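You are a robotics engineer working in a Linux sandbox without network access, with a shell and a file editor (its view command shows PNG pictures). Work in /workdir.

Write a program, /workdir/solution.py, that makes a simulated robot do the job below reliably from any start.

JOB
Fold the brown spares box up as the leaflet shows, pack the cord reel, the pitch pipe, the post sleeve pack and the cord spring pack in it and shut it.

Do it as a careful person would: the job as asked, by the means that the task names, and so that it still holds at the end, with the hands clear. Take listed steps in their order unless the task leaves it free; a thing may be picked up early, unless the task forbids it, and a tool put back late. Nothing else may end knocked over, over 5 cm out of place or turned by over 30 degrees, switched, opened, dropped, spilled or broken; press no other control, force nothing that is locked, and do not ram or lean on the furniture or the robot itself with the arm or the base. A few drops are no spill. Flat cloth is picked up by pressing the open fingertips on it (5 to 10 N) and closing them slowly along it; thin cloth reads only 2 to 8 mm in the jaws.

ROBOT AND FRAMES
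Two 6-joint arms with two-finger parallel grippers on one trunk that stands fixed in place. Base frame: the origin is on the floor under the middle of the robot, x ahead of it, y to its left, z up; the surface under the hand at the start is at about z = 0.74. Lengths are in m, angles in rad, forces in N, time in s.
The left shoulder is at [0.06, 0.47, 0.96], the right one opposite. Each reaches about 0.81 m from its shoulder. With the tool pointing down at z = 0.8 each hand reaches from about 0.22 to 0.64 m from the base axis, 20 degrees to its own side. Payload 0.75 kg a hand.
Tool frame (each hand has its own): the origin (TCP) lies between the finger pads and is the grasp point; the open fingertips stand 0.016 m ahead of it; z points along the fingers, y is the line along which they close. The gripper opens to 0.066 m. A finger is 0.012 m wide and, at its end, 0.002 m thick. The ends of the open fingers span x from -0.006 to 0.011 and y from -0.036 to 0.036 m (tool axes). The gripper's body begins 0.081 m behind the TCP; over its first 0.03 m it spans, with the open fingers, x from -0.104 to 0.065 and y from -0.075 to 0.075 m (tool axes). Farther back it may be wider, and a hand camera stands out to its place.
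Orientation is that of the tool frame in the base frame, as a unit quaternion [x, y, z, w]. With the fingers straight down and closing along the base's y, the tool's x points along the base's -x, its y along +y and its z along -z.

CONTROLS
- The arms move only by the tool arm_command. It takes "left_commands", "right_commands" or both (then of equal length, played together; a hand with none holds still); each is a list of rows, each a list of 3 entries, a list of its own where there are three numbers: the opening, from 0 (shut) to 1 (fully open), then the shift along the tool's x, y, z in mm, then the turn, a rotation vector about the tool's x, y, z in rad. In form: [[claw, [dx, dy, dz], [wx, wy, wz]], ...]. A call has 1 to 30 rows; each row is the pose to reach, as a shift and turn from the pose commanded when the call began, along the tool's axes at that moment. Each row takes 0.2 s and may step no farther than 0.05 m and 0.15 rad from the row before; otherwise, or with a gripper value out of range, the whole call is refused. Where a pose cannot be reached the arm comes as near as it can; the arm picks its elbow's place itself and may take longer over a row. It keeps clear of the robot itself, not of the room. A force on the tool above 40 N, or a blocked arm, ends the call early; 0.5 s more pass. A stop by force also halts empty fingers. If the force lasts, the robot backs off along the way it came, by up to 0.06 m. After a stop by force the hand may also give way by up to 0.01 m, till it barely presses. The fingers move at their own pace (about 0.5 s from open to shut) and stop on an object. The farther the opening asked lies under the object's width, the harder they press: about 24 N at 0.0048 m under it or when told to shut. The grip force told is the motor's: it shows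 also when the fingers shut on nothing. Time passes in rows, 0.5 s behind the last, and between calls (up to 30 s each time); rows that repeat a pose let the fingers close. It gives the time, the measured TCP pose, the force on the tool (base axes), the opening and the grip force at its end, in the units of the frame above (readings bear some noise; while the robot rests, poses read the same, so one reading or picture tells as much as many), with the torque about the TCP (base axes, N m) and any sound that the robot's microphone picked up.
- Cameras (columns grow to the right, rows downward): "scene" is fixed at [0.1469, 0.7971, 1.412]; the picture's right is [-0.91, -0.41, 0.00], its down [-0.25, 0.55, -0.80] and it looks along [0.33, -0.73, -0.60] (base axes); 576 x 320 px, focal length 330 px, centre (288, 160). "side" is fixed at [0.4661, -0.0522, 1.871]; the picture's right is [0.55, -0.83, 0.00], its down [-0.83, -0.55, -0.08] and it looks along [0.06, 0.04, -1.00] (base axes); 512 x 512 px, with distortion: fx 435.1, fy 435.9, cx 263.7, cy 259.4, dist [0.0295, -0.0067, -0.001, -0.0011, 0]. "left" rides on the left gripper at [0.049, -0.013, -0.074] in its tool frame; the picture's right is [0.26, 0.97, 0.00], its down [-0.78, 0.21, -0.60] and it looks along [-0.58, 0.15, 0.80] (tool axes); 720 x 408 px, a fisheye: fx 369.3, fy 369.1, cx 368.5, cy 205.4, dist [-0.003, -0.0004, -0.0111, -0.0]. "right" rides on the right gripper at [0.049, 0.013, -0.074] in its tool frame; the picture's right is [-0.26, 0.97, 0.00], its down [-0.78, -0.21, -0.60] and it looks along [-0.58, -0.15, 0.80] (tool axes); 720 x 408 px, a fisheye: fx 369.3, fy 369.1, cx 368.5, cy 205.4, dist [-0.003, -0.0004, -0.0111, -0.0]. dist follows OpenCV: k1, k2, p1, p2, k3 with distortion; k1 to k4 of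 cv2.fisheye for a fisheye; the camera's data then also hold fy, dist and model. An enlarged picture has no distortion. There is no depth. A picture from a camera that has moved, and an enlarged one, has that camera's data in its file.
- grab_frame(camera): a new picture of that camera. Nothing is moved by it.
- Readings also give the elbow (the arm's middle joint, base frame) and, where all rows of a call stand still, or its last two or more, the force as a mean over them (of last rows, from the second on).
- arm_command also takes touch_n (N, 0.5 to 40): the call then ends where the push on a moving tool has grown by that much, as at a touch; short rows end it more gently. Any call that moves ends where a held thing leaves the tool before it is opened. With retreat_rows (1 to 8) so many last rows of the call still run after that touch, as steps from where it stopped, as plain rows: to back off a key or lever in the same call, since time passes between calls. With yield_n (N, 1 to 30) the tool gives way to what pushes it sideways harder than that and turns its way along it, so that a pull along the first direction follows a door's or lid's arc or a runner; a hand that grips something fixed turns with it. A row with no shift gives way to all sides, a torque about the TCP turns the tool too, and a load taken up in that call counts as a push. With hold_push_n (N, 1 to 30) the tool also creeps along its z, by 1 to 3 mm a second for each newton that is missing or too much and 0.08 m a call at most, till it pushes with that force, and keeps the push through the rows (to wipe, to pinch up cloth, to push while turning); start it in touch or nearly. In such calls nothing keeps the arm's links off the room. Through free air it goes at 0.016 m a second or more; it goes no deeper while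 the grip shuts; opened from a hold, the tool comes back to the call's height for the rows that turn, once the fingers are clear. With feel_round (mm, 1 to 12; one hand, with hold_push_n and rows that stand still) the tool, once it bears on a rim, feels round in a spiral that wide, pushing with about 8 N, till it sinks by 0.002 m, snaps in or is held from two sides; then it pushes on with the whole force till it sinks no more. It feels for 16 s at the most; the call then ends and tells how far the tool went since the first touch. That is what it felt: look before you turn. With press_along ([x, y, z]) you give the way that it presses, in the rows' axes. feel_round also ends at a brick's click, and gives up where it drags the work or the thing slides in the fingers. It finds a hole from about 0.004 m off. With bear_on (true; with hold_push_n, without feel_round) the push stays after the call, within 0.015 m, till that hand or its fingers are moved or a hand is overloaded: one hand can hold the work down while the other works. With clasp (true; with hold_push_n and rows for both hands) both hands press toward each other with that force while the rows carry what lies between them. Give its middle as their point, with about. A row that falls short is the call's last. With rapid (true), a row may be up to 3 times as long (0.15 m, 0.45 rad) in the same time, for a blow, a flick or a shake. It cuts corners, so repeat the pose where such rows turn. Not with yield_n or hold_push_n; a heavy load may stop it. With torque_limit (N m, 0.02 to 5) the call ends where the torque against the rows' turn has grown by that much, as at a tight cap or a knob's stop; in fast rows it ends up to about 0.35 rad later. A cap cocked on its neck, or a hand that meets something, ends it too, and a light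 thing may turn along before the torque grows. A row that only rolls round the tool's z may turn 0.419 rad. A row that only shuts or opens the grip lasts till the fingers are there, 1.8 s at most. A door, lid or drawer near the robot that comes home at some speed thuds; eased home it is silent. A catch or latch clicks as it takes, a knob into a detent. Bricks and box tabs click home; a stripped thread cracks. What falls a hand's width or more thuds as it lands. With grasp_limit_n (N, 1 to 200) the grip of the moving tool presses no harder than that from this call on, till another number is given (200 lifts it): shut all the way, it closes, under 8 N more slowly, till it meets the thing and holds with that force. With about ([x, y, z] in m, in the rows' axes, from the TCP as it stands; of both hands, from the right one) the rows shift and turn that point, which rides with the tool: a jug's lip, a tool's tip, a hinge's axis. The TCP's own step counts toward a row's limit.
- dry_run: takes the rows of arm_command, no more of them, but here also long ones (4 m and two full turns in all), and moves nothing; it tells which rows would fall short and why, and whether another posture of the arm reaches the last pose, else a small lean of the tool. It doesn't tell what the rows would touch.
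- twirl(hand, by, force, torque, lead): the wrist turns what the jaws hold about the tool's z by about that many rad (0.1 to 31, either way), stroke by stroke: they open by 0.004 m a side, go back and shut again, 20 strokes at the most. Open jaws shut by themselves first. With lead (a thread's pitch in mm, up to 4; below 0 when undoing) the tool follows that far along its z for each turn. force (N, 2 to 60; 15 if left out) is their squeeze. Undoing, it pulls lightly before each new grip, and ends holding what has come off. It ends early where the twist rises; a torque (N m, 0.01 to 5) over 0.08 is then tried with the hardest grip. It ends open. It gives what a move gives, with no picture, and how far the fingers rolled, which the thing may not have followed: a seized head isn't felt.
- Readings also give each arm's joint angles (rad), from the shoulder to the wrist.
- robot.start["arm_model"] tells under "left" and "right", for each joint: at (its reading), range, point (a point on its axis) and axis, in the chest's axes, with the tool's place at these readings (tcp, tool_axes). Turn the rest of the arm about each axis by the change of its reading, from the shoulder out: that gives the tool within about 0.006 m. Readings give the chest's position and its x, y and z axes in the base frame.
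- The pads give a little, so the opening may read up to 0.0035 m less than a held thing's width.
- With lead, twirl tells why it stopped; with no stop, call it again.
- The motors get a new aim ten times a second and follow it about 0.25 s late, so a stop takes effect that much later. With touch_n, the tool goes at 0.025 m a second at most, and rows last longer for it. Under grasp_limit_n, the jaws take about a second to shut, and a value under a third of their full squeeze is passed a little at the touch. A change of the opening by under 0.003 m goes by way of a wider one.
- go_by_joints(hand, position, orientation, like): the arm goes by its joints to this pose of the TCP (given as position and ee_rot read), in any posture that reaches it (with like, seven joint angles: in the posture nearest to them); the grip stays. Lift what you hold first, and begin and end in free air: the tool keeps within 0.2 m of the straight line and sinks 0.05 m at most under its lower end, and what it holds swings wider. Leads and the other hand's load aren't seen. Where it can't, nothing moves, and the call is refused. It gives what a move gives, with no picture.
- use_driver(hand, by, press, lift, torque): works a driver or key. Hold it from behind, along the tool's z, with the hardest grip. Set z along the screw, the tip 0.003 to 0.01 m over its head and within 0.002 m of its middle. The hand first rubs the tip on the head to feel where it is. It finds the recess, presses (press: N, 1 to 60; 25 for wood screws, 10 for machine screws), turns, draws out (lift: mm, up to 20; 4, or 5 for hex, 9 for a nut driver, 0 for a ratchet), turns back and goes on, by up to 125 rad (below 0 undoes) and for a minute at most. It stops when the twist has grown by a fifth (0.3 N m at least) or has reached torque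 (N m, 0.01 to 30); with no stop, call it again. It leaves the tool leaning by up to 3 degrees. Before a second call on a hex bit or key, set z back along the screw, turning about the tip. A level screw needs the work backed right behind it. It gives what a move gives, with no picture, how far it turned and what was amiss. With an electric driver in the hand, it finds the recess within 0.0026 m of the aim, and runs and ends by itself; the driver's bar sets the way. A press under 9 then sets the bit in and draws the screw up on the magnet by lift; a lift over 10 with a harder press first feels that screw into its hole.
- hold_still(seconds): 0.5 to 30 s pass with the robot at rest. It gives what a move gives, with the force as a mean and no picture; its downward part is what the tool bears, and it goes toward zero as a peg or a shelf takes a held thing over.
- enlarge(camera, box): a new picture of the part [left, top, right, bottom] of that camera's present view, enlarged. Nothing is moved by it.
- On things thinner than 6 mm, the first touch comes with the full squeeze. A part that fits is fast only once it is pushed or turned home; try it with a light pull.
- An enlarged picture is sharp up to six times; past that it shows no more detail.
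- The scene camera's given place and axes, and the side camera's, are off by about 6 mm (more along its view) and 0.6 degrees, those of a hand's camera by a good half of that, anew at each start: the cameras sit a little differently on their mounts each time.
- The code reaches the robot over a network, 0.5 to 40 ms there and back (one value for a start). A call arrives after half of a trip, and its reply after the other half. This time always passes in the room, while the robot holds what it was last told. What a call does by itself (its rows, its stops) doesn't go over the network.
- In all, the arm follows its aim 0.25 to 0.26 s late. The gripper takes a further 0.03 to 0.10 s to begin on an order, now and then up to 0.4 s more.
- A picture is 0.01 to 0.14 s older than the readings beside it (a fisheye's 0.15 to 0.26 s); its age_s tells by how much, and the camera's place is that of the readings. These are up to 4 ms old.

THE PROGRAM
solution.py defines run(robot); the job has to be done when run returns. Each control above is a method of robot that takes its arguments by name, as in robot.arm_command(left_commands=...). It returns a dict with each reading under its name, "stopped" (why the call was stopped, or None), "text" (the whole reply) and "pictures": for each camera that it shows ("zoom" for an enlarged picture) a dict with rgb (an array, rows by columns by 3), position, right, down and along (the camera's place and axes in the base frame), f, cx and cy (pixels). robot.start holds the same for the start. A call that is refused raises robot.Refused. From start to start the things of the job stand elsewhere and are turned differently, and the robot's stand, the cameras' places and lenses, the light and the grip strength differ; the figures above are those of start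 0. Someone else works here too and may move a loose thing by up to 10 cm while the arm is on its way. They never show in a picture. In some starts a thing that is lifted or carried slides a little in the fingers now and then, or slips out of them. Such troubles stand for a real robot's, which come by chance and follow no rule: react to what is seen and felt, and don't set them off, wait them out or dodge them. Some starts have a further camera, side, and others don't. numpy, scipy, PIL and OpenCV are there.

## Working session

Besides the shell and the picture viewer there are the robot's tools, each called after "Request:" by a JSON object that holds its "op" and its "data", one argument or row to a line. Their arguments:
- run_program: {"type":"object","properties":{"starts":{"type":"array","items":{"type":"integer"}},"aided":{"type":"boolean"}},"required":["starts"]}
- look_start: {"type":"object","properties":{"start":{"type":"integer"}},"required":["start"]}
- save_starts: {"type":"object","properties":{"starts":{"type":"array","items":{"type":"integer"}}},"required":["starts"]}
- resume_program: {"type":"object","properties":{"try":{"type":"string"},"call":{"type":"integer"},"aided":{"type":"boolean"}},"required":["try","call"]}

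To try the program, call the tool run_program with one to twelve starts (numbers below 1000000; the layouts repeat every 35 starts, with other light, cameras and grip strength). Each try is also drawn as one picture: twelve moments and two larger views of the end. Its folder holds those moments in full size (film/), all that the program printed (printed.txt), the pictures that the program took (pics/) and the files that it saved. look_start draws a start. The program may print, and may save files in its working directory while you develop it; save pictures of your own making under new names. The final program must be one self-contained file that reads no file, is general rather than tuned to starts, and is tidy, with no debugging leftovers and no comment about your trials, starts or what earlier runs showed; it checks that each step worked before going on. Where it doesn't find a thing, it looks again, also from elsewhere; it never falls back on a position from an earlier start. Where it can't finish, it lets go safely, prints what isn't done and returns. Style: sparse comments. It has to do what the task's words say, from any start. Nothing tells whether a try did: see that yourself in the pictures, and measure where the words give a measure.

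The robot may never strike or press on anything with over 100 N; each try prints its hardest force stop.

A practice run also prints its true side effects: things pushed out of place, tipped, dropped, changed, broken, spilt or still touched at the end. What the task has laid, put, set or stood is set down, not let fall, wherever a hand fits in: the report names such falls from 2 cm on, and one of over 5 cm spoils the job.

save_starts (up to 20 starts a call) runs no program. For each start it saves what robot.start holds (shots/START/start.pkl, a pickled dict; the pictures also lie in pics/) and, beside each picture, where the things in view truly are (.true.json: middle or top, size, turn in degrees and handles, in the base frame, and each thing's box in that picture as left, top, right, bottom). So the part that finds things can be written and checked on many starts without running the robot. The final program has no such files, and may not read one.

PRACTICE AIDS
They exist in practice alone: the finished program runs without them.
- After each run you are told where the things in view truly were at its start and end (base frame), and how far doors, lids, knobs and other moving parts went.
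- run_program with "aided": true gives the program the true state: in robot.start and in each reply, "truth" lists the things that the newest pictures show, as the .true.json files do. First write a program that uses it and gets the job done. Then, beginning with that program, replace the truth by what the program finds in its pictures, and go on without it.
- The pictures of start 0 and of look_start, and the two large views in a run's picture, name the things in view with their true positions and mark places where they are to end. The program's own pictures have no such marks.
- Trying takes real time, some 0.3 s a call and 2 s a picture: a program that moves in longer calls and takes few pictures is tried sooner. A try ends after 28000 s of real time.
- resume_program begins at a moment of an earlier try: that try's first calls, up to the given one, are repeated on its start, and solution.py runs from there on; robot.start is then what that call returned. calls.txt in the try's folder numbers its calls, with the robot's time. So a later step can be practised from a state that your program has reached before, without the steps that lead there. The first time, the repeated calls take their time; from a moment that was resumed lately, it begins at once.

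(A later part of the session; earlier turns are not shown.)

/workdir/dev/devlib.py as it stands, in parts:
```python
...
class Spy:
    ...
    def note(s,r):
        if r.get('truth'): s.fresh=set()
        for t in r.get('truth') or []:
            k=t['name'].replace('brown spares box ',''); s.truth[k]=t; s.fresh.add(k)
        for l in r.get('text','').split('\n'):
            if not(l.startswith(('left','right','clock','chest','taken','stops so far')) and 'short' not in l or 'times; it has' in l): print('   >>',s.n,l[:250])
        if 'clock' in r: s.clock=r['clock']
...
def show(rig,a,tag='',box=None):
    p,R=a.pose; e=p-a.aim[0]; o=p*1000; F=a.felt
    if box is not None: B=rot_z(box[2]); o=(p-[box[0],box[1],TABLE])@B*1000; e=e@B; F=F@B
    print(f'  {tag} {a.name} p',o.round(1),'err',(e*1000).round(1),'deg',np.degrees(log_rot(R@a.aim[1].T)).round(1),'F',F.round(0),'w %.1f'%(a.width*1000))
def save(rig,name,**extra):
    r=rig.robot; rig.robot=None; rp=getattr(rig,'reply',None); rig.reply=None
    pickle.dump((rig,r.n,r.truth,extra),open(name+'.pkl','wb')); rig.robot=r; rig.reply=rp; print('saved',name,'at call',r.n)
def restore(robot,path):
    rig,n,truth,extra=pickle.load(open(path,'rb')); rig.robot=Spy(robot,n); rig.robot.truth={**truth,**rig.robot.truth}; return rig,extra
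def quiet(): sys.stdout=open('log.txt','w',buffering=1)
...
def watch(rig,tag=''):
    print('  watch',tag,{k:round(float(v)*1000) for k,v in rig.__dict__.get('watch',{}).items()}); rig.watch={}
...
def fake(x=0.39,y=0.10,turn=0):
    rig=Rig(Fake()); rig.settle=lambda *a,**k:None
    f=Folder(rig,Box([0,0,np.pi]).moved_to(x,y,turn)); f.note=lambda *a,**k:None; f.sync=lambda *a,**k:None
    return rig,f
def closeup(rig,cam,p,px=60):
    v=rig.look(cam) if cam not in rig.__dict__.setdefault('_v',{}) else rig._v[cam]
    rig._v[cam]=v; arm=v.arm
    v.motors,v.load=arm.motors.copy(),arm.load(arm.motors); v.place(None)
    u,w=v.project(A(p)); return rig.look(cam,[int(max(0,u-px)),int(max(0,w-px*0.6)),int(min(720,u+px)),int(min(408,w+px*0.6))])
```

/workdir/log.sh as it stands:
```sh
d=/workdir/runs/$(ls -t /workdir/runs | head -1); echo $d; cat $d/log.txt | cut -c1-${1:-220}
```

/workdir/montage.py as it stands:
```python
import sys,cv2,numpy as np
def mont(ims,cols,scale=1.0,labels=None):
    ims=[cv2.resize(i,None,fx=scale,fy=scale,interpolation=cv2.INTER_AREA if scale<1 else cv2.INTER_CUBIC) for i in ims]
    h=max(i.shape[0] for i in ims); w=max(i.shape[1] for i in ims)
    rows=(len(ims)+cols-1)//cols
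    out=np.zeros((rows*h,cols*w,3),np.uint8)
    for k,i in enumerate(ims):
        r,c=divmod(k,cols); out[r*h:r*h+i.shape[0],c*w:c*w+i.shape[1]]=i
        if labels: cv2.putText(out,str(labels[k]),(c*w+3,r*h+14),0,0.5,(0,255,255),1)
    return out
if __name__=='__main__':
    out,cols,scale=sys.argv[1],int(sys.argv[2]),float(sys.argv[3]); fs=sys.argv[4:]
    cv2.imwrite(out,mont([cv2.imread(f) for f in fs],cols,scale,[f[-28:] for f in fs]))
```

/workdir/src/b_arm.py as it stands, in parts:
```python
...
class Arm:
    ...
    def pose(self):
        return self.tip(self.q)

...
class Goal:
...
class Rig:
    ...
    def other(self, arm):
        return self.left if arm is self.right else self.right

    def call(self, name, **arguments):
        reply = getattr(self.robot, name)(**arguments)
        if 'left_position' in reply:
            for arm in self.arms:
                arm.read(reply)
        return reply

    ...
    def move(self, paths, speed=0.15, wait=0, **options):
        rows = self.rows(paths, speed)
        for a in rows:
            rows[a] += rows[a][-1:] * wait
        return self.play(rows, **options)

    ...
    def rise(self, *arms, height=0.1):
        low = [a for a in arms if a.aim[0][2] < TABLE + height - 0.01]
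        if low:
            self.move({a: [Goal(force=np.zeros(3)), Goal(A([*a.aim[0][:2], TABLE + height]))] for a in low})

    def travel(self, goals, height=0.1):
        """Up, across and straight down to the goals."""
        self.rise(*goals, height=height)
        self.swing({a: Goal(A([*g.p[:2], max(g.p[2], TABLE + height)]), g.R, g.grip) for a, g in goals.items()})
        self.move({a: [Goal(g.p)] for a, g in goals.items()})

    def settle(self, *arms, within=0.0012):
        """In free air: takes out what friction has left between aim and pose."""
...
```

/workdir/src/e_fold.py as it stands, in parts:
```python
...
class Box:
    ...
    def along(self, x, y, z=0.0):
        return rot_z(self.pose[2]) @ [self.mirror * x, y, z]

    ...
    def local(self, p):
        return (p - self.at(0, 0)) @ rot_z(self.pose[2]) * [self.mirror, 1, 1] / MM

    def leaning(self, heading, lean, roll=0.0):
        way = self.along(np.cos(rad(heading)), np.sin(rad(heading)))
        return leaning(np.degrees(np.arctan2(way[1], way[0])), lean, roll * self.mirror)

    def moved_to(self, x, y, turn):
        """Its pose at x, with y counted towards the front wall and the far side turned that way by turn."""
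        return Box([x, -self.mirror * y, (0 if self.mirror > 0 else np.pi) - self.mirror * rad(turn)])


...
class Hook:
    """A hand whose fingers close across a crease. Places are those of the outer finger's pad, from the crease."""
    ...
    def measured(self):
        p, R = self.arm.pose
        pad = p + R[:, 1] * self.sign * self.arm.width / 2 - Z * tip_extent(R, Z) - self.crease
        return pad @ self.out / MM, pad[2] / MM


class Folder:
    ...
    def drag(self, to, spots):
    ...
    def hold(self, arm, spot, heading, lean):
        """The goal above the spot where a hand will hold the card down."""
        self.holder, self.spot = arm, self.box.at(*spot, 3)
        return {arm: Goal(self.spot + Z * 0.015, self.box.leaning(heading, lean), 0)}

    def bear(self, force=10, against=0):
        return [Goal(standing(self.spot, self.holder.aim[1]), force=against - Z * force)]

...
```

```bash
cd /workdir; p=runs/026_start5/pics; python3 montage.py v/m.png 3 0.7 $p/102_zoom.png $p/104_zoom.png $p/107_zoom.png $p/109_zoom.png $p/111_zoom.png $p/113_zoom.png
```

```text
(no output)
```

View /workdir/v/m.png

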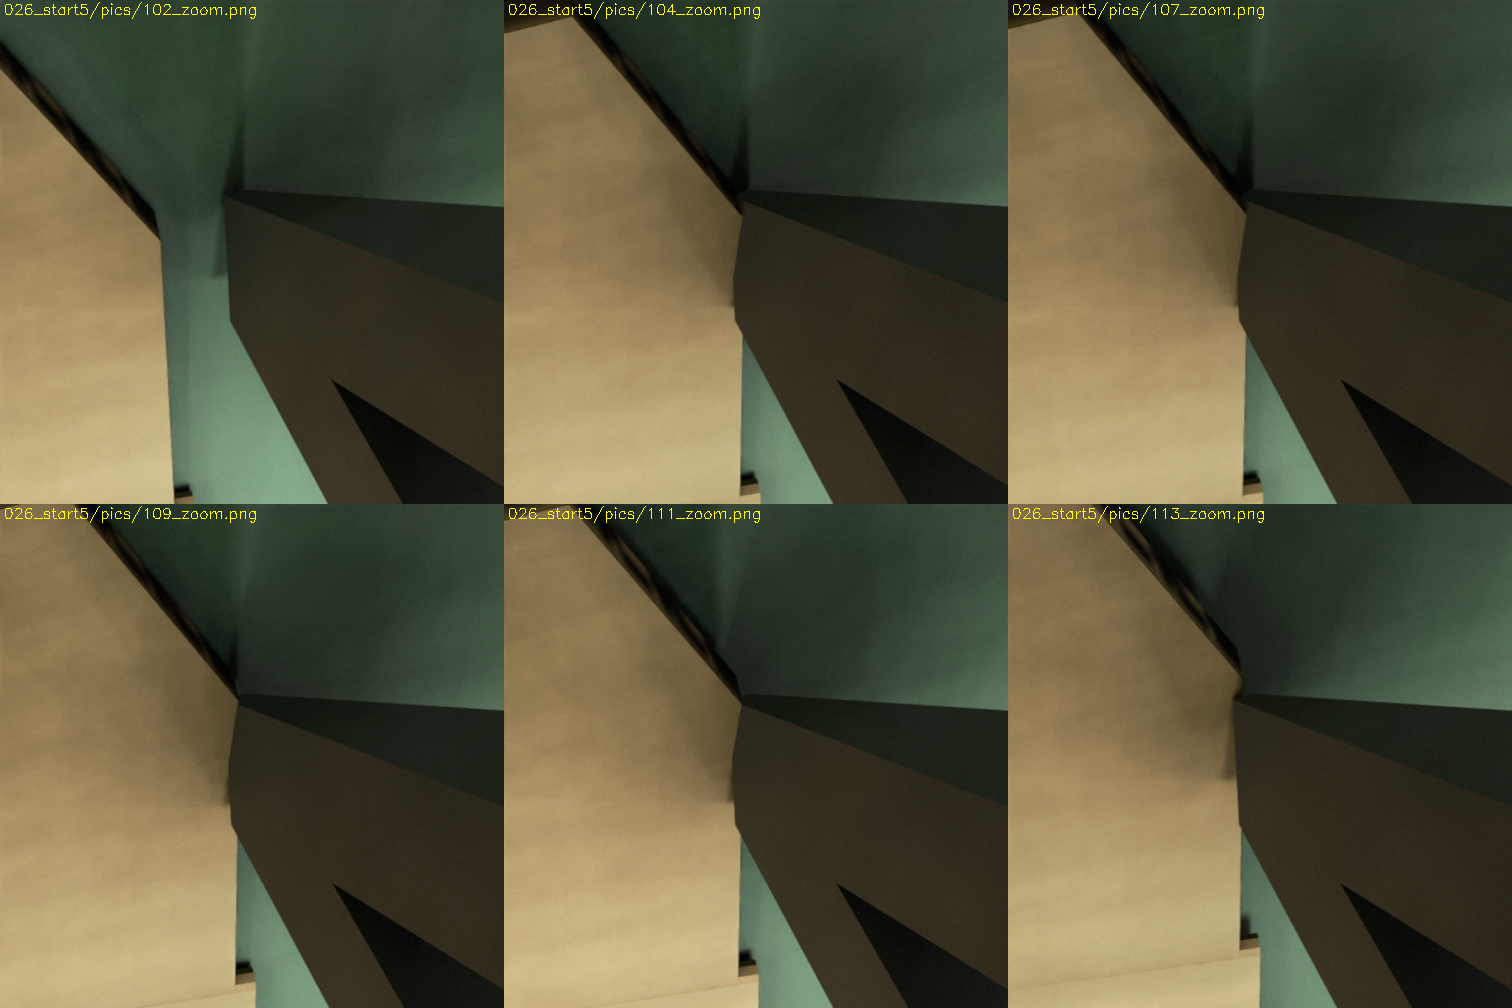

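```bash
cd /workdir; cat > solution.py <<'E'
import sys; sys.path.insert(0,'/workdir/dev')
from devlib import *
def test(f,arm,side,end,slant,push=6):
    box,rig=f.box,f.rig
    hook=Hook(arm,box.at(side*96.5,0),box.along(side,0),box.along(0,-end*slant),8,50)
    out=hook.out; holding=f.hold(rig.other(arm),(-side*50,end*105),end*90,45)
    def at(o,u,y,force=None):
        g=hook.at(o,u,force=force); g.p=g.p+box.along(0,end*y)*MM; return g
    def pic(tag):
        p,R=arm.pose; closeup(rig,arm.name,p+R[:,1]*hook.sign*0.033); f.note(tag,arm,None)
    rig.travel({arm:at(56,15,108),**holding}); rig.settle(*rig.arms)
    rig.move({arm:[at(56,0,108),Goal(force=-Z*3)],f.holder:f.bear(0)+f.bear()},speed=0.05,wait=1)
    rig.move({arm:[at(48.8,0,108),Goal(force=-out*push-Z*3)],f.holder:f.bear()+f.bear(10,out*push/2)},speed=0.03,wait=1)
    pic('pushed')
    for o,u,y in((48.8,6,108),(48.8,12,108),(48,18,107),(45,26,105),(36,38,105),(22,47,105),(10,50,105)):
        rig.move({arm:[at(o,u,y,-out*push)]},speed=0.03); pic((o,u))
        if hook.measured()[0]<o-9: break
    rig.move({arm:[at(56,u,y,0*Z)],f.holder:f.bear()},speed=0.08); f.note('released',arm)
    rig.rise(*rig.arms); f.sync(); watch(rig)
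def run(robot):
    quiet(); rig,ex_=restore(robot,'/workdir/runs/021_start5/a.pkl')
    f=Folder(rig,Box(ex_['box'])); test(f,f.back,-1,1,0.35); test(f,f.front,1,-1,0.2)
E
cat > /tmp/k.py <<'E'
import sys; sys.path.insert(0,'/workdir/dev'); sys.path.insert(0,'/workdir')
import solution; from solution import *
solution.closeup=lambda *a:None; Hook.measured=lambda s:(200,50)
rig,f=fake(0.409,0.082); test(f,f.back,-1,1,0.35); test(f,f.front,1,-1,0.2)
E
python3 /tmp/k.py
```

```text
  watch  {'hands': 42, 'plat': 21, '-foot': -507, 'body z': 26, 'elbow': 122, 'q4': 39}Traceback (most recent call last):
  File "/tmp/k.py", line 4, in <module>
    rig,f=fake(0.409,0.082); test(f,f.back,-1,1,0.35); test(f,f.front,1,-1,0.2)
                                                       ~~~~^^^^^^^^^^^^^^^^^^^^
  File "/workdir/solution.py", line 11, in test
    rig.travel({arm:at(56,15,108),**holding}); rig.settle(*rig.arms)
    ~~~~~~~~~~^^^^^^^^^^^^^^^^^^^^^^^^^^^^^^^
  File "<string>", line 298, in travel
  File "<string>", line 264, in move
  File "<string>", line 222, in rows
devlib.Failed: the right hand does not reach [0.359 0.187 0.758]
```

```bash
cd /workdir; sed -i 's/(-side\*50,end\*105)/(-side*50,105 if end>0 else -80)/' solution.py; python3 /tmp/k.py
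```

```text
  watch  {'hands': 42, 'plat': 21, '-foot': -507, 'body z': 26, 'elbow': 122, 'q4': 39}
  watch  {'hands': 46, 'plat': 87, '-foot': -578, 'body z': 26, 'elbow': 89, 'q4': 56}
```

Request:
{"op": "resume_program", "data": {
  "try": "021_start5",
  "call": 76,
  "aided": true
}}

```text
start 5: the program ran to its end; ended at 99 s after 29 calls; force stops 0; side effects: none; picture: runs/027_start5/film.png
truly, at the start (base frame, m): brown spares box middle [0.419, 0.119, 0.741], turned -172.0 degrees; cord reel middle [0.348, 0.378, 0.751], turned 176.0 degrees; brown spares box inside top [0.419, 0.117, 0.743], turned -172.0 degrees; pitch pipe middle [0.539, 0.362, 0.749], turned -23.0 degrees; post sleeve pack middle [0.317, -0.304, 0.75], turned -81.0 degrees; cord spring pack middle [0.388, -0.306, 0.749], turned -107.0 degrees; brown spares box right lid wing middle [0.34, -0.117, 0.741], turned to 0.0 degrees (shut 90.0, open 0.0); brown spares box right back ear middle [0.314, -0.009, 0.741], turned to 0.0 degrees (shut 90.0, open 0.0); brown spares box lid middle [0.45, -0.098, 0.741], turned to 0.0 degrees (shut 90.0, open 0.0); brown spares box back wall middle [0.435, 0.008, 0.741], turned to -0.0 degrees (shut 90.0, open 0.0); brown spares box front wall middle [0.403, 0.23, 0.741], turned to -0.0 degrees (shut 90.0, open 0.0); brown spares box wall top middle [0.398, 0.259, 0.741], turned to -0.0 degrees (shut 90.0, open 0.0); brown spares box right front ear middle [0.282, 0.213, 0.741], turned to -0.0 degrees (shut 90.0, open 0.0); brown spares box inner wall middle [0.394, 0.287, 0.741], turned to -0.0 degrees (shut 90.0, open 0.0); brown spares box lid flap middle [0.465, -0.199, 0.741], turned to 0.0 degrees (shut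 90.0, open 0.0); brown spares box right side middle [0.298, 0.102, 0.741], turned to 0.0 degrees (shut 90.0, open 0.0)
truly, at the end (base frame, m): brown spares box middle [0.41, 0.084, 0.742], turned -176.0 degrees; cord reel middle [0.348, 0.378, 0.751], turned 176.0 degrees; brown spares box inside top [0.41, 0.082, 0.743], turned -176.0 degrees; pitch pipe middle [0.539, 0.362, 0.749], turned -23.0 degrees; post sleeve pack middle [0.317, -0.304, 0.75], turned -81.0 degrees; cord spring pack middle [0.388, -0.306, 0.749], turned -107.0 degrees; brown spares box left front ear middle [0.525, 0.204, 0.742], turned to 0.0 degrees (shut 90.0, open 0.0); brown spares box front wall middle [0.403, 0.196, 0.742], turned to 0.0 degrees (shut 90.0, open 0.0); brown spares box right front ear middle [0.281, 0.189, 0.742], turned to 0.0 degrees (shut 90.0, open 0.0); brown spares box wall top middle [0.401, 0.225, 0.742], turned to -0.0 degrees (shut 90.0, open 0.0); brown spares box right side middle [0.288, 0.076, 0.742], turned to 0.6 degrees (shut 90.0, open 0.0); brown spares box left side middle [0.532, 0.092, 0.742], turned to -0.0 degrees (shut 90.0, open 0.0); brown spares box inner wall middle [0.399, 0.253, 0.742], turned to -0.0 degrees (shut 90.0, open 0.0); brown spares box back wall middle [0.417, -0.028, 0.742], turned to -0.0 degrees (shut 90.0, open 0.0); brown spares box right back ear middle [0.295, -0.035, 0.742], turned to 0.7 degrees (shut 90.0, open 0.0); leaflet middle [0.762, 0.173, 0.873], turned -91.0 degrees
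truly, parts that move: brown spares box right lid wing turns from 90 (shut) to 0 (open) degrees: 0 at the start, 0 to 0.4 on the way, 0.4 at the end; brown spares box right back ear turns from 90 (shut) to 0 (open) degrees: 0 at the start, 0 to 0.7 on the way, 0.7 at the end; brown spares box lid turns from 90 (shut) to 0 (open) degrees: 0 at the start, 0 to 0 on the way, 0 at the end; brown spares box back wall turns from 90 (shut) to 0 (open) degrees: -0 at the start, -0 to -0 on the way, -0 at the end; brown spares box front wall turns from 90 (shut) to 0 (open) degrees: -0 at the start, -0 to -0 on the way, 0 at the end; brown spares box wall top turns from 90 (shut) to 0 (open) degrees: -0 at the start, -0 to -0 on the way, -0 at the end; brown spares box right front ear turns from 90 (shut) to 0 (open) degrees: -0 at the start, -0 to -0 on the way, 0 at the end; brown spares box inner wall turns from 90 (shut) to 0 (open) degrees: -0 at the start, -0 to -0 on the way, -0 at the end
```

```bash
cd /workdir; ./log.sh; p=runs/027_start5/pics; python3 montage.py v/m.png 4 0.5 $(ls $p/*zoom.png | head -16)
```

```text
/workdir/runs/027_start5
  pushed: p [-113.3  110.8    5.5] err [-0.7  1.4 -0.8] F [-10.   8.   6.] w 65.9 [82]  | RS=0.1 LS=0.2 | box [0.41, 0.082, 0.741] -178.0 0
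  (48.8, 6): p [-106.  111.   13.] err [6.6 1.6 0.7] F [-0.  0. -4.] w 65.9 [84]  | RS=0.6 LS=0.2 RBE=0.7 | box [0.41, 0.082, 0.741] -178.0 0
  (48.8, 12): p [-101.5  110.3   20.1] err [11.1  0.8  1.7] F [ 1. -0. -6.] w 65.9 [86]  | RS=0.6 LS=0.2 RBE=0.7 | box [0.41, 0.082, 0.741] -178.0 0
  released: p [-118.4  109.6   16.8] err [ 1.3  0.1 -1.5] F [ 5. -8. -5.] w 65.9 [88]  | RS=0.6 LS=0.2 RBE=0.7 | box [0.41, 0.082, 0.741] -178.0 0
[90] sync | RS=0.6 LS=0.2 RBE=0.7 | box [0.409, 0.082, 0.742] -178.0 0
  watch  {'hands': 21, 'plat': 26, '-foot': -508, 'body z': 26, 'elbow': 123, 'q4': 39}
  pushed: p [ 110.9 -110.6    6.1] err [-1.7 -1.7  0.3] F [20.  5. -0.] w 65.9 [99]  | RS=0.6 LS=0.2 RBE=0.7 | box [0.409, 0.082, 0.741] -178.0 0
  (48.8, 6): p [ 100.3 -104.9   10.5] err [-12.3   4.   -1.3] F [ 6.  3. -2.] w 65.9 [101]  | RS=0.6 LS=-0.0 RBE=0.7 | box [0.41, 0.084, 0.741] -176.0 0
  released: p [ 116.7 -107.8   14.6] err [-3.1  1.   2.7] F [-10.  -5.   2.] w 65.9 [103]  | RS=0.6 LS=-0.0 RBE=0.7 | box [0.41, 0.084, 0.741] -176.0 0
[105] sync | RS=0.6 LS=-0.0 RBE=0.7 | box [0.41, 0.084, 0.742] -176.0 0
  watch  {'hands': 63, 'plat': 90, '-foot': -572, 'body z': 26, 'elbow': 89, 'q4': 58}
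```

```bash
cd /workdir; p=runs/027_start5/pics; python3 montage.py v/m.png 3 0.6 $(ls $p/*zoom.png | head -6)
```

```text
(no output)
```

View /workdir/v/m.png

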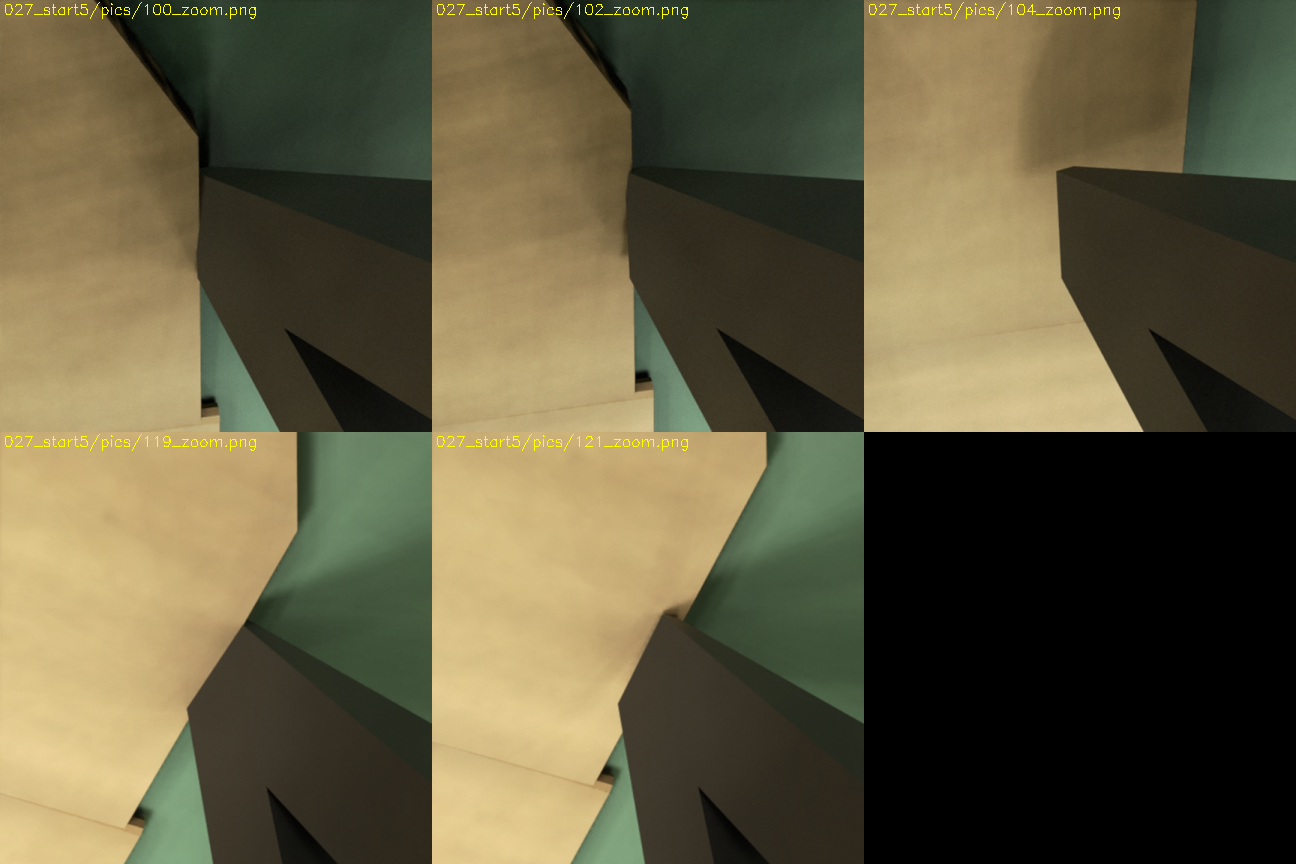

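```bash
cd /workdir; cat > solution.py <<'E'
import sys; sys.path.insert(0,'/workdir/dev')
from devlib import *
def test(f,arm,y,edge,slant,lean,push,down=3,top=24,step=3):
    box,rig=f.box,f.rig
    hook=Hook(arm,box.at(-96.5,y),box.along(-1,0),box.along(0,slant),lean,50)
    out=hook.out; at=hook.at
    rig.move({arm:[at(edge+7,25)]}); rig.move({arm:[at(edge+7,10)]}); rig.settle(arm)
    rig.move({arm:[at(edge+7,0),Goal(force=-Z*down)]},speed=0.05)
    rig.move({arm:[at(edge,0),Goal(force=-out*push-Z*down)],f.holder:f.bear()+f.bear(10,out*push/2)},speed=0.03,wait=1)
    o0,u0=hook.measured(); y0=box.local(arm.pose[0])[1]; log=[]
    for u in range(0,top,step):
        rig.move({arm:[at(np.sqrt(edge**2-max(0,u-5)**2),u,force=-out*push)]},speed=0.03)
        o,z=hook.measured(); log.append('%d:%.1f/%.1f/%.1f'%(u,z-u0,o-o0,box.local(arm.pose[0])[1]-y0))
        if np.hypot(o,z)<o0-4: break
    rig.move({arm:[at(edge+8,u+4,force=0*Z)],f.holder:f.bear()},speed=0.08)
    print(f'y{y} sl{slant} ln{lean} N{push} d{down} o0 {o0:.1f} u0 {u0:.1f}',' '.join(log)); f.sync()
    rig.move({arm:[at(edge+8,30),at(edge-6,30),at(edge-6,3),Goal(force=-Z*5),at(edge-6,25,force=0*Z)]})
def prog(f):
    rig=f.rig; F=f.front
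    rig.travel({**f.hold(f.back,(50,-50),-90,45),F:Goal(f.box.at(-120,-50,30),f.box.leaning(90,0,90),1)})
    rig.move({f.holder:f.bear(0)+f.bear()},speed=0.05)
    for a in((-105,48.8,0,10,6),(-105,48.8,0,10,11),(-105,48.8,0.3,10,11),(-105,48.8,0,10,6,12),(-50,50.8,0,10,6),(-50,50.8,0,10,11),(-50,50.8,0.3,10,11),(-50,50.8,0,10,8,12)):
        test(f,F,*a)
    watch(rig)
def run(robot):
    quiet(); rig,ex_=restore(robot,'/workdir/runs/021_start5/a.pkl')
    f=Folder(rig,Box(ex_['box'])); f.drag(f.box.moved_to(0.45,0.05,0),[(0,-50),(0,180)]); f.sync(); prog(f)
E
cat > /tmp/k.py <<'E'
import sys; sys.path.insert(0,'/workdir/dev'); sys.path.insert(0,'/workdir')
import solution; from solution import *
rig,f=fake(0.44,0.06); prog(f)
E
python3 /tmp/k.py | tail -3
```

```text
Traceback (most recent call last):
  File "/tmp/k.py", line 3, in <module>
    rig,f=fake(0.44,0.06); prog(f)
                           ~~~~^^^
  File "/workdir/solution.py", line 20, in prog
    rig.travel({**f.hold(f.back,(50,-50),-90,45),F:Goal(f.box.at(-120,-50,30),f.box.leaning(90,0,90),1)})
    ~~~~~~~~~~^^^^^^^^^^^^^^^^^^^^^^^^^^^^^^^^^^^^^^^^^^^^^^^^^^^^^^^^^^^^^^^^^^^^^^^^^^^^^^^^^^^^^^^^^^^
  File "<string>", line 297, in travel
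  File "<string>", line 277, in swing
devlib.Failed: the right hand does not reach [0.49 0.11 0.84]
```

```bash
cd /workdir; sed -i 's/(50,-50),-90,45/(0,-60),-90,45/; s/moved_to(0.45,0.05,0)/moved_to(0.44,0.0,0)/' solution.py; sed -i 's/fake(0.44,0.06)/fake(0.435,0.02)/' /tmp/k.py;  python3 /tmp/k.py | tail -2|cut -c1-200
```

```text
y-50 sl0 ln10 N8 d12 o0 42.3 u0 -17.1 0:16.5/-7.6/10.7
  watch  {'hands': 1, 'plat': 40, '-foot': -483, 'body z': 26, 'elbow': 105, 'q4': 27}
```

```bash
cd /workdir; sed -i 's/(0,-60),-90,45/(35,-55),-100,45/; s/moved_to(0.44,0.0,0)/moved_to(0.44,-0.02,0)/' solution.py; sed -i 's/fake(0.435,0.02)/fake(0.435,0.005)/' /tmp/k.py;  python3 /tmp/k.py | tail -1|cut -c1-200
```

```text
Traceback (most recent call last):
  File "/tmp/k.py", line 3, in <module>
    rig,f=fake(0.435,0.005); prog(f)
                             ~~~~^^^
  File "/workdir/solution.py", line 21, in prog
    rig.move({f.holder:f.bear(0)+f.bear()},speed=0.05)
    ~~~~~~~~^^^^^^^^^^^^^^^^^^^^^^^^^^^^^^^^^^^^^^^^^^
  File "<string>", line 264, in move
  File "<string>", line 222, in rows
devlib.Failed: the right hand does not reach [0.47  0.06  0.747]
```

```bash
cd /workdir; sed -i 's/(35,-55),-100,45/(15,-45),-85,48/' solution.py; python3 /tmp/k.py | tail -1|cut -c1-200
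```

```text
  watch  {'hands': 6, 'plat': 40, '-foot': -492, 'body z': 20, 'elbow': 123, 'q4': 29}
```

```bash
cd /workdir; sed -i 's/(-50,50.8,/(-68,50.8,/g; s/f.box.at(-120,-50,30)/f.box.at(-120,-100,30)/' solution.py; python3 /tmp/k.py | tail -1|cut -c1-200
```

```text
  watch  {'hands': 21, 'plat': 40, '-foot': -492, 'body z': 20, 'elbow': 123, 'q4': 29}
```

Request:
{"op": "resume_program", "data": {
  "try": "021_start5",
  "call": 76,
  "aided": true
}}

```text
start 5: the program ran to its end; ended at 174 s after 98 calls; force stops 0; side effects: spares box is still touched; picture: runs/028_start5/film.png
truly, at the start (base frame, m): brown spares box middle [0.419, 0.119, 0.741], turned -172.0 degrees; cord reel middle [0.348, 0.378, 0.751], turned 176.0 degrees; brown spares box inside top [0.419, 0.117, 0.743], turned -172.0 degrees; pitch pipe middle [0.539, 0.362, 0.749], turned -23.0 degrees; post sleeve pack middle [0.317, -0.304, 0.75], turned -81.0 degrees; cord spring pack middle [0.388, -0.306, 0.749], turned -107.0 degrees; brown spares box right lid wing middle [0.34, -0.117, 0.741], turned to 0.0 degrees (shut 90.0, open 0.0); brown spares box right back ear middle [0.314, -0.009, 0.741], turned to 0.0 degrees (shut 90.0, open 0.0); brown spares box lid middle [0.45, -0.098, 0.741], turned to 0.0 degrees (shut 90.0, open 0.0); brown spares box back wall middle [0.435, 0.008, 0.741], turned to -0.0 degrees (shut 90.0, open 0.0); brown spares box front wall middle [0.403, 0.23, 0.741], turned to -0.0 degrees (shut 90.0, open 0.0); brown spares box wall top middle [0.398, 0.259, 0.741], turned to -0.0 degrees (shut 90.0, open 0.0); brown spares box right front ear middle [0.282, 0.213, 0.741], turned to -0.0 degrees (shut 90.0,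 open 0.0); brown spares box inner wall middle [0.394, 0.287, 0.741], turned to -0.0 degrees (shut 90.0, open 0.0); brown spares box lid flap middle [0.465, -0.199, 0.741], turned to 0.0 degrees (shut 90.0, open 0.0); brown spares box right side middle [0.298, 0.102, 0.741], turned to 0.0 degrees (shut 90.0, open 0.0)
truly, at the end (base frame, m): brown spares box middle [0.482, -0.013, 0.741], turned 172.0 degrees; cord reel middle [0.348, 0.378, 0.751], turned 176.0 degrees; brown spares box inside top [0.482, -0.015, 0.743], turned 172.0 degrees; pitch pipe middle [0.539, 0.362, 0.749], turned -23.0 degrees; post sleeve pack middle [0.311, -0.325, 0.75], turned -89.0 degrees; cord spring pack middle [0.396, -0.38, 0.749], turned -95.0 degrees; brown spares box right front ear middle [0.376, 0.114, 0.742], turned to 0.3 degrees (shut 90.0, open 0.0); brown spares box right side middle [0.361, 0.003, 0.741], turned to 0.0 degrees (shut 90.0, open 0.0); brown spares box front wall middle [0.497, 0.098, 0.742], turned to 0.0 degrees (shut 90.0, open 0.0); brown spares box wall top middle [0.501, 0.127, 0.742], turned to 0.0 degrees (shut 90.0, open 0.0); brown spares box inner wall middle [0.504, 0.155, 0.742], turned to -0.0 degrees (shut 90.0, open 0.0); brown spares box back wall middle [0.468, -0.124, 0.741], turned to 0.0 degrees (shut 90.0, open 0.0); brown spares box left side middle [0.603, -0.029, 0.742], turned to 0.3 degrees (shut 90.0, open 0.0); brown spares box left front ear middle [0.618, 0.083, 0.742], turned to 0.2 degrees (shut 90.0, open 0.0); brown spares box right back ear middle [0.347, -0.108, 0.742], turned to 0.5 degrees (shut 90.0, open 0.0); brown spares box left back ear middle [0.589, -0.14, 0.742], turned to 0.0 degrees (shut 90.0, open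 0.0)
truly, parts that move: brown spares box right lid wing turns from 90 (shut) to 0 (open) degrees: 0 at the start, 0 to 0.5 on the way, 0.5 at the end; brown spares box right back ear turns from 90 (shut) to 0 (open) degrees: 0 at the start, 0 to 0.5 on the way, 0.5 at the end; brown spares box lid turns from 90 (shut) to 0 (open) degrees: 0 at the start, 0 to 0 on the way, 0 at the end; brown spares box back wall turns from 90 (shut) to 0 (open) degrees: -0 at the start, -0 to 0.1 on the way, 0 at the end; brown spares box front wall turns from 90 (shut) to 0 (open) degrees: -0 at the start, -0 to 0.1 on the way, 0 at the end; brown spares box wall top turns from 90 (shut) to 0 (open) degrees: -0 at the start, -0 to -0 on the way, 0 at the end; brown spares box right front ear turns from 90 (shut) to 0 (open) degrees: -0 at the start, -0 to 1.3 on the way, 0.3 at the end; brown spares box inner wall turns from 90 (shut) to 0 (open) degrees: -0 at the start, -0 to -0 on the way, -0 at the end
```

```bash
cd /workdir; ./log.sh
```

```text
/workdir/runs/028_start5
[82] sync | RS=0.2 LS=0.3 FL=0.5 RW=0.5 | box [0.442, -0.002, 0.742] 179.0 0
y-105 sl0 ln10 N6 d3 o0 50.0 u0 0.8 0:0.3/-1.4/0.2 3:0.6/-4.0/-0.4 6:1.5/-4.7/-0.1
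[97] sync | RS=1.2 LS=0.3 RFE=0.9 | box [0.445, -0.003, 0.741] 179.0 0
y-105 sl0 ln10 N11 d3 o0 46.2 u0 0.8 0:0.2/-6.7/-1.2
[108] sync | RS=0.0 LS=0.2 RBE=0.5 | box [0.452, -0.005, 0.741] 177.0 0
y-105 sl0.3 ln10 N11 d3 o0 39.2 u0 1.7 0:2.7/-7.1/2.0
[116] sync | RS=0.0 LS=0.3 RBE=0.5 | box [0.46, -0.007, 0.741] 175.0 0
y-105 sl0 ln10 N6 d12 o0 57.2 u0 0.6 0:-0.0/-9.0/0.6
[127] sync | RS=0.0 LS=0.3 | box [0.461, -0.008, 0.741] 175.0 0
y-68 sl0 ln10 N6 d3 o0 51.6 u0 1.0 0:-0.1/-2.2/1.0 3:0.1/-2.6/0.9 6:1.2/-2.6/0.9 9:3.7/-2.8/0.4 12:10.4/-11.1/-3.9
[142] sync | RS=0.7 LS=0.3 | box [0.463, -0.008, 0.741] 175.0 0
y-68 sl0 ln10 N11 d3 o0 46.1 u0 0.9 0:0.1/-3.8/-0.5 3:0.4/-4.7/-0.8
[153] sync | RS=0.7 LS=0.3 RBE=0.5 | box [0.471, -0.01, 0.741] 174.0 0
y-68 sl0.3 ln10 N11 d3 o0 42.1 u0 3.0 0:3.2/-11.9/-2.7
[164] sync | RS=0.0 LS=0.3 RBE=0.5 | box [0.479, -0.012, 0.741] 173.0 0
y-68 sl0 ln10 N8 d12 o0 57.2 u0 0.5 0:0.2/-9.1/0.0
[173] sync | RS=0.0 LS=0.3 RBE=0.5 | box [0.482, -0.013, 0.741] 172.0 0
  watch  {'hands': 4, 'plat': 51, '-foot': -498, 'body z': 20, 'elbow': 103, 'q4': 34}
```

```bash
cd /workdir
cat > solution.py <<'E'
import sys; sys.path.insert(0,'/workdir/dev')
from devlib import *
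def tilt(f,arm,side,slant,start,push=5,top=35):
    """hook at `side`, crease at the other"""
    box,rig=f.box,f.rig; end=1 if arm is f.back else -1
    hook=Hook(arm,box.at(-side*96.5,0),box.along(side,0),box.along(0,-end*slant),10,240)
    out=hook.out; at=hook.at; holding=f.hold(rig.other(arm),(-side*132,0),end*90,35)
    ox,oz=193+50.8*np.cos(rad(start)),50.8*np.sin(rad(start)); r=np.hypot(ox,oz); a0=np.arctan2(oz,ox)
    rig.travel({arm:at(252,15+oz),**holding}); rig.settle(*rig.arms)
    low=max(0,oz-10)
    rig.move({arm:[at(252,low),Goal(force=-Z*(0 if low else 2))],f.holder:f.bear(0)+f.bear(13)},speed=0.05,wait=1); f.note('down',arm,None)
    rig.move({arm:[at(ox,low),Goal(force=-out*push-Z*(0 if low else 2))],f.holder:f.bear(13)+f.bear(13,out*push/2)},speed=0.03,wait=1); f.note('pushed',arm)
    for d in(2,5,10,20,top):
        a=a0+rad(d); c,s=np.cos(a),np.sin(a)
        rig.move({arm:[at(r*c,r*s-oz+low,force=-(out*c+Z*s)*push+Z)]},speed=0.03 if d<10 else 0.06); f.note(d,arm,pic=d==top); show(rig,f.holder)
    rig.call('hold_still',seconds=1)
    rig.move({arm:[at(r*np.cos(a),r*np.sin(a)-oz+low,force=-(out*np.cos(a)+Z*np.sin(a))*push*0.6) for a in a0+rad([28,21,15])]},speed=0.08); f.note('lowered',arm)
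    rig.move({f.holder:[Goal(force=0*Z)],arm:[Goal(force=0*Z)]})
    rig.move({f.holder:[Goal(f.spot+Z*0.04)],arm:[at(256,30)]},speed=0.08); rig.rise(*rig.arms); f.sync(); watch(rig)
def prog(f):
    tilt(f,f.back,-1,0.35,0); tilt(f,f.front,1,0.45,16)
def run(robot):
    quiet(); rig,ex_=restore(robot,'/workdir/runs/021_start5/a.pkl')
    f=Folder(rig,Box(ex_['box'])); prog(f); save(rig,'a',box=f.box.pose)
E
cat > /tmp/k.py <<'E'
import sys; sys.path.insert(0,'/workdir/dev'); sys.path.insert(0,'/workdir')
import solution; from solution import *
solution.show=solution.closeup=lambda *a:None; Hook.measured=lambda s:(200,50)
rig,f=fake(*eval(sys.argv[1]) if len(sys.argv)>1 else (0.409,0.082)); prog(f)
E
python3 /tmp/k.py 2>&1| tail -3|cut -c1-200
```

```text
  watch  {'hands': 85, 'plat': 14, '-foot': -583, 'body z': 43, 'elbow': 102, 'q4': 63}
  watch  {'hands': 9000, 'plat': 22, '-foot': -586, 'body z': 43, 'elbow': 54, 'q4': 38}
```

Request:
{"op": "resume_program", "data": {
  "try": "021_start5",
  "call": 76,
  "aided": true
}}

```text
start 5: the program ran to its end; ended at 121 s after 52 calls; force stops 0; side effects: none; picture: runs/029_start5/film.png
truly, at the start (base frame, m): brown spares box middle [0.419, 0.119, 0.741], turned -172.0 degrees; cord reel middle [0.348, 0.378, 0.751], turned 176.0 degrees; brown spares box inside top [0.419, 0.117, 0.743], turned -172.0 degrees; pitch pipe middle [0.539, 0.362, 0.749], turned -23.0 degrees; post sleeve pack middle [0.317, -0.304, 0.75], turned -81.0 degrees; cord spring pack middle [0.388, -0.306, 0.749], turned -107.0 degrees; brown spares box right lid wing middle [0.34, -0.117, 0.741], turned to 0.0 degrees (shut 90.0, open 0.0); brown spares box right back ear middle [0.314, -0.009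, 0.741], turned to 0.0 degrees (shut 90.0, open 0.0); brown spares box lid middle [0.45, -0.098, 0.741], turned to 0.0 degrees (shut 90.0, open 0.0); brown spares box back wall middle [0.435, 0.008, 0.741], turned to -0.0 degrees (shut 90.0, open 0.0); brown spares box front wall middle [0.403, 0.23, 0.741], turned to -0.0 degrees (shut 90.0, open 0.0); brown spares box wall top middle [0.398, 0.259, 0.741], turned to -0.0 degrees (shut 90.0, open 0.0); brown spares box right front ear middle [0.282, 0.213, 0.741], turned to -0.0 degrees (shut 90.0, open 0.0); brown spares box inner wall middle [0.394, 0.287, 0.741], turned to -0.0 degrees (shut 90.0, open 0.0); brown spares box lid flap middle [0.465, -0.199, 0.741], turned to 0.0 degrees (shut 90.0, open 0.0); brown spares box right side middle [0.298, 0.102, 0.741], turned to 0.0 degrees (shut 90.0, open 0.0)
truly, at the end (base frame, m): brown spares box middle [0.412, 0.083, 0.741], turned -179.0 degrees; cord reel middle [0.348, 0.378, 0.751], turned 176.0 degrees; brown spares box inside top [0.412, 0.081, 0.743], turned -179.0 degrees; pitch pipe middle [0.539, 0.362, 0.749], turned -23.0 degrees; post sleeve pack middle [0.317, -0.304, 0.75], turned -81.0 degrees; cord spring pack middle [0.388, -0.306, 0.749], turned -107.0 degrees; brown spares box right side middle [0.29, 0.081, 0.746], turned to 9.2 degrees (shut 90.0, open 0.0); brown spares box left side middle [0.533, 0.085, 0.747], turned to 12.7 degrees (shut 90.0, open 0.0); brown spares box right back ear middle [0.292, -0.031, 0.746], turned to 0.7 degrees (shut 90.0, open 0.0); brown spares box left front ear middle [0.531, 0.198, 0.747], turned to 0.2 degrees (shut 90.0, open 0.0); brown spares box left back ear middle [0.535, -0.026, 0.747],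 turned to 0.2 degrees (shut 90.0, open 0.0); brown spares box right front ear middle [0.288, 0.193, 0.746], turned to 0.2 degrees (shut 90.0, open 0.0); brown spares box back wall middle [0.414, -0.029, 0.742], turned to 0.0 degrees (shut 90.0, open 0.0); brown spares box front wall middle [0.409, 0.195, 0.742], turned to 0.7 degrees (shut 90.0, open 0.0); brown spares box wall top middle [0.409, 0.224, 0.742], turned to -0.0 degrees (shut 90.0, open 0.0); leaflet middle [0.762, 0.173, 0.873], turned -91.0 degrees
truly, parts that move: brown spares box right lid wing turns from 90 (shut) to 0 (open) degrees: 0 at the start, 0 to 3.3 on the way, 3.3 at the end; brown spares box right back ear turns from 90 (shut) to 0 (open) degrees: 0 at the start, -0.3 to 0.7 on the way, 0.7 at the end; brown spares box lid turns from 90 (shut) to 0 (open) degrees: 0 at the start, 0 to 0 on the way, 0 at the end; brown spares box back wall turns from 90 (shut) to 0 (open) degrees: -0 at the start, -0 to 9.2 on the way, 0 at the end; brown spares box front wall turns from 90 (shut) to 0 (open) degrees: -0 at the start, -0 to 0.9 on the way, 0.7 at the end; brown spares box wall top turns from 90 (shut) to 0 (open) degrees: -0 at the start, -0 to -0 on the way, -0 at the end; brown spares box right front ear turns from 90 (shut) to 0 (open) degrees: -0 at the start, -0.4 to 0.2 on the way, 0.2 at the end; brown spares box inner wall turns from 90 (shut) to 0 (open) degrees: -0 at the start, -0 to -0 on the way, -0 at the end
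```

```bash
cd /workdir; ./log.sh
```

```text
/workdir/runs/029_start5
  down: p [-122.4    0.6    7.2] err [ 0.5 -1.2 -0.3] F [-1.  2.  3.] w 65.9 [82]  | RS=0.2 LS=-0.1 | box [0.409, 0.082, 0.741] -178.0 0
  pushed: p [-115.9    1.3    6.4] err [-1.2 -0.5 -1. ] F [-12.  11.   6.] w 65.9 [84]  | RS=0.0 LS=-0.1 | box [0.409, 0.082, 0.742] -178.0 0
  2: p [-116.     1.1   10.7] err [-1.4 -0.7 -5.2] F [-8.  1. -6.] w 65.9 [86]  | RS=0.1 LS=0.9 | box [0.41, 0.082, 0.743] -178.0 1
   left p [539.1  88.4 746. ] err [-1.8  1.6 -0.5] deg [ 0.2 -0.2 -0.5] F [-2.  2. 19.] w 0.0
  5: p [-115.3   -0.1   25.3] err [-1.5 -1.9 -3.4] F [-6. -2. -5.] w 65.9 [88]  | RS=0.9 LS=4.1 BW=1.3 | box [0.41, 0.083, 0.749] -178.0 4
   left p [539.3  88.6 746.1] err [-1.6  1.7 -0.4] deg [ 0.3 -0.2 -0.5] F [-0.  2. 19.] w 0.0
  10: p [-112.9    0.2   46.1] err [-1.8 -1.6 -3.6] F [-7.  1. -4.] w 65.9 [90]  | RS=2.2 LS=8.6 BW=2.6 | box [0.411, 0.083, 0.756] -178.0 9
   left p [539.3  88.5 746.1] err [-1.6  1.6 -0.4] deg [ 0.3 -0.2 -0.5] F [-1.  2. 20.] w 0.0
  20: p [-103.2    0.1   85.3] err [-3.1 -1.7 -5.5] F [-7.  1. -4.] w 65.9 [92]  | RS=4.4 LS=17.4 BW=5.0 | box [0.414, 0.083, 0.771] -178.0 18
   left p [539.4  88.5 746.1] err [-1.5  1.6 -0.4] deg [ 0.3 -0.2 -0.5] F [-1.  3. 20.] w 0.0
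  35: p [-66.    5.1 141.3] err [ 4.7  3.3 -5.9] F [-3.  7. -2.] w 65.9 [95]  | RS=0.2 LS=3.4 | box [0.409, 0.083, 0.747] -178.0 3
   left p [539.3  88.5 746.1] err [-1.6  1.6 -0.4] deg [ 0.3 -0.2 -0.5] F [ 1.  2. 21.] w 0.0
  lowered: p [-98.    3.4  71.4] err [8.5 1.6 0.9] F [ 2. -3.  3.] w 65.9 [98]  | RS=0.2 LS=3.3 | box [0.409, 0.083, 0.747] -178.0 3
[102] sync | RS=0.2 LS=7.2 | box [0.411, 0.083, 0.741] -179.0 0
  watch  {'hands': 21, 'plat': 16, '-foot': -580, 'body z': 43, 'elbow': 104, 'q4': 62}
  down: p [125.3  -1.   16.7] err [2.4 1.1 5.2] F [-5. -3.  2.] w 65.9 [108]  | RS=-0.1 LS=7.2 | box [0.411, 0.083, 0.741] -179.0 0
  pushed: p [112.6  -3.9  13.4] err [-0.1 -1.7  1.8] F [21. 10. -4.] w 65.9 [110]  | RS=-0.1 LS=13.2 | box [0.411, 0.083, 0.741] -179.0 0
  2: p [111.7  -4.1  18.6] err [-0.4 -2.  -1.4] F [17.  7. -4.] w 65.9 [112]  | RS=0.3 LS=17.7 | box [0.411, 0.083, 0.742] -179.0 0
   right p [278.3  80.3 745.2] err [-0.7 -1.2 -1.2] deg [0.1 0.2 0.2] F [-6. -8. 21.] w 0.0
  5: p [110.2  -4.1  31.5] err [-0.4 -2.  -1.1] F [19.  7. -4.] w 65.9 [114]  | RS=3.2 LS=18.3 BW=1.0 | box [0.411, 0.083, 0.747] -179.0 3
   right p [278.3  80.3 745.2] err [-0.7 -1.2 -1.2] deg [0.1 0.2 0.3] F [-6. -6. 22.] w 0.0
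  10: p [106.2  -4.5  52.6] err [-0.5 -2.3 -0.7] F [19.  7. -4.] w 65.9 [116]  | RS=7.7 LS=21.2 RBE=0.6 BW=2.4 | box [0.41, 0.083, 0.755] -179.0 8
   right p [278.3  80.3 745.2] err [-0.7 -1.2 -1.2] deg [0.1 0.2 0.3] F [-6. -6. 22.] w 0.0
  20: p [93.1 -4.5 91.7] err [-0.2 -2.3 -1.7] F [17.  7. -2.] w 65.9 [118]  | RS=16.4 LS=25.2 RBE=0.7 BW=4.7 | box [0.407, 0.083, 0.77] -179.0 17
   right p [278.3  80.4 745.3] err [-0.7 -1.1 -1.1] deg [0.1 0.2 0.3] F [-6. -7. 22.] w 0.0
  35: p [ 61.1  -4.7 146.4] err [ 0.1 -2.6 -1.3] F [14.  6.  1.] w 65.9 [121]  | RS=30.7 LS=29.2 RBE=0.7 BW=9.1 RW=3.3 | box [0.397, 0.083, 0.792] -179.0 31
   right p [278.2  80.4 745.3] err [-0.8 -1.1 -1.1] deg [0.1 0.2 0.3] F [-6. -6. 22.] w 0.0
  lowered: p [100.6  -3.3  75.7] err [-0.3 -1.1  2.1] F [-8. -6.  1.] w 65.9 [124]  | RS=14.1 LS=18.5 RBE=0.7 FW=0.9 BW=3.1 | box [0.408, 0.083, 0.765] -179.0 14
[128] sync | RS=9.2 LS=12.7 RBE=0.7 FW=0.7 | box [0.412, 0.083, 0.741] -179.0 0
  watch  {'hands': 9000, 'plat': 25, '-foot': -587, 'body z': 43, 'elbow': 55, 'q4': 40}
saved a at call 128
```

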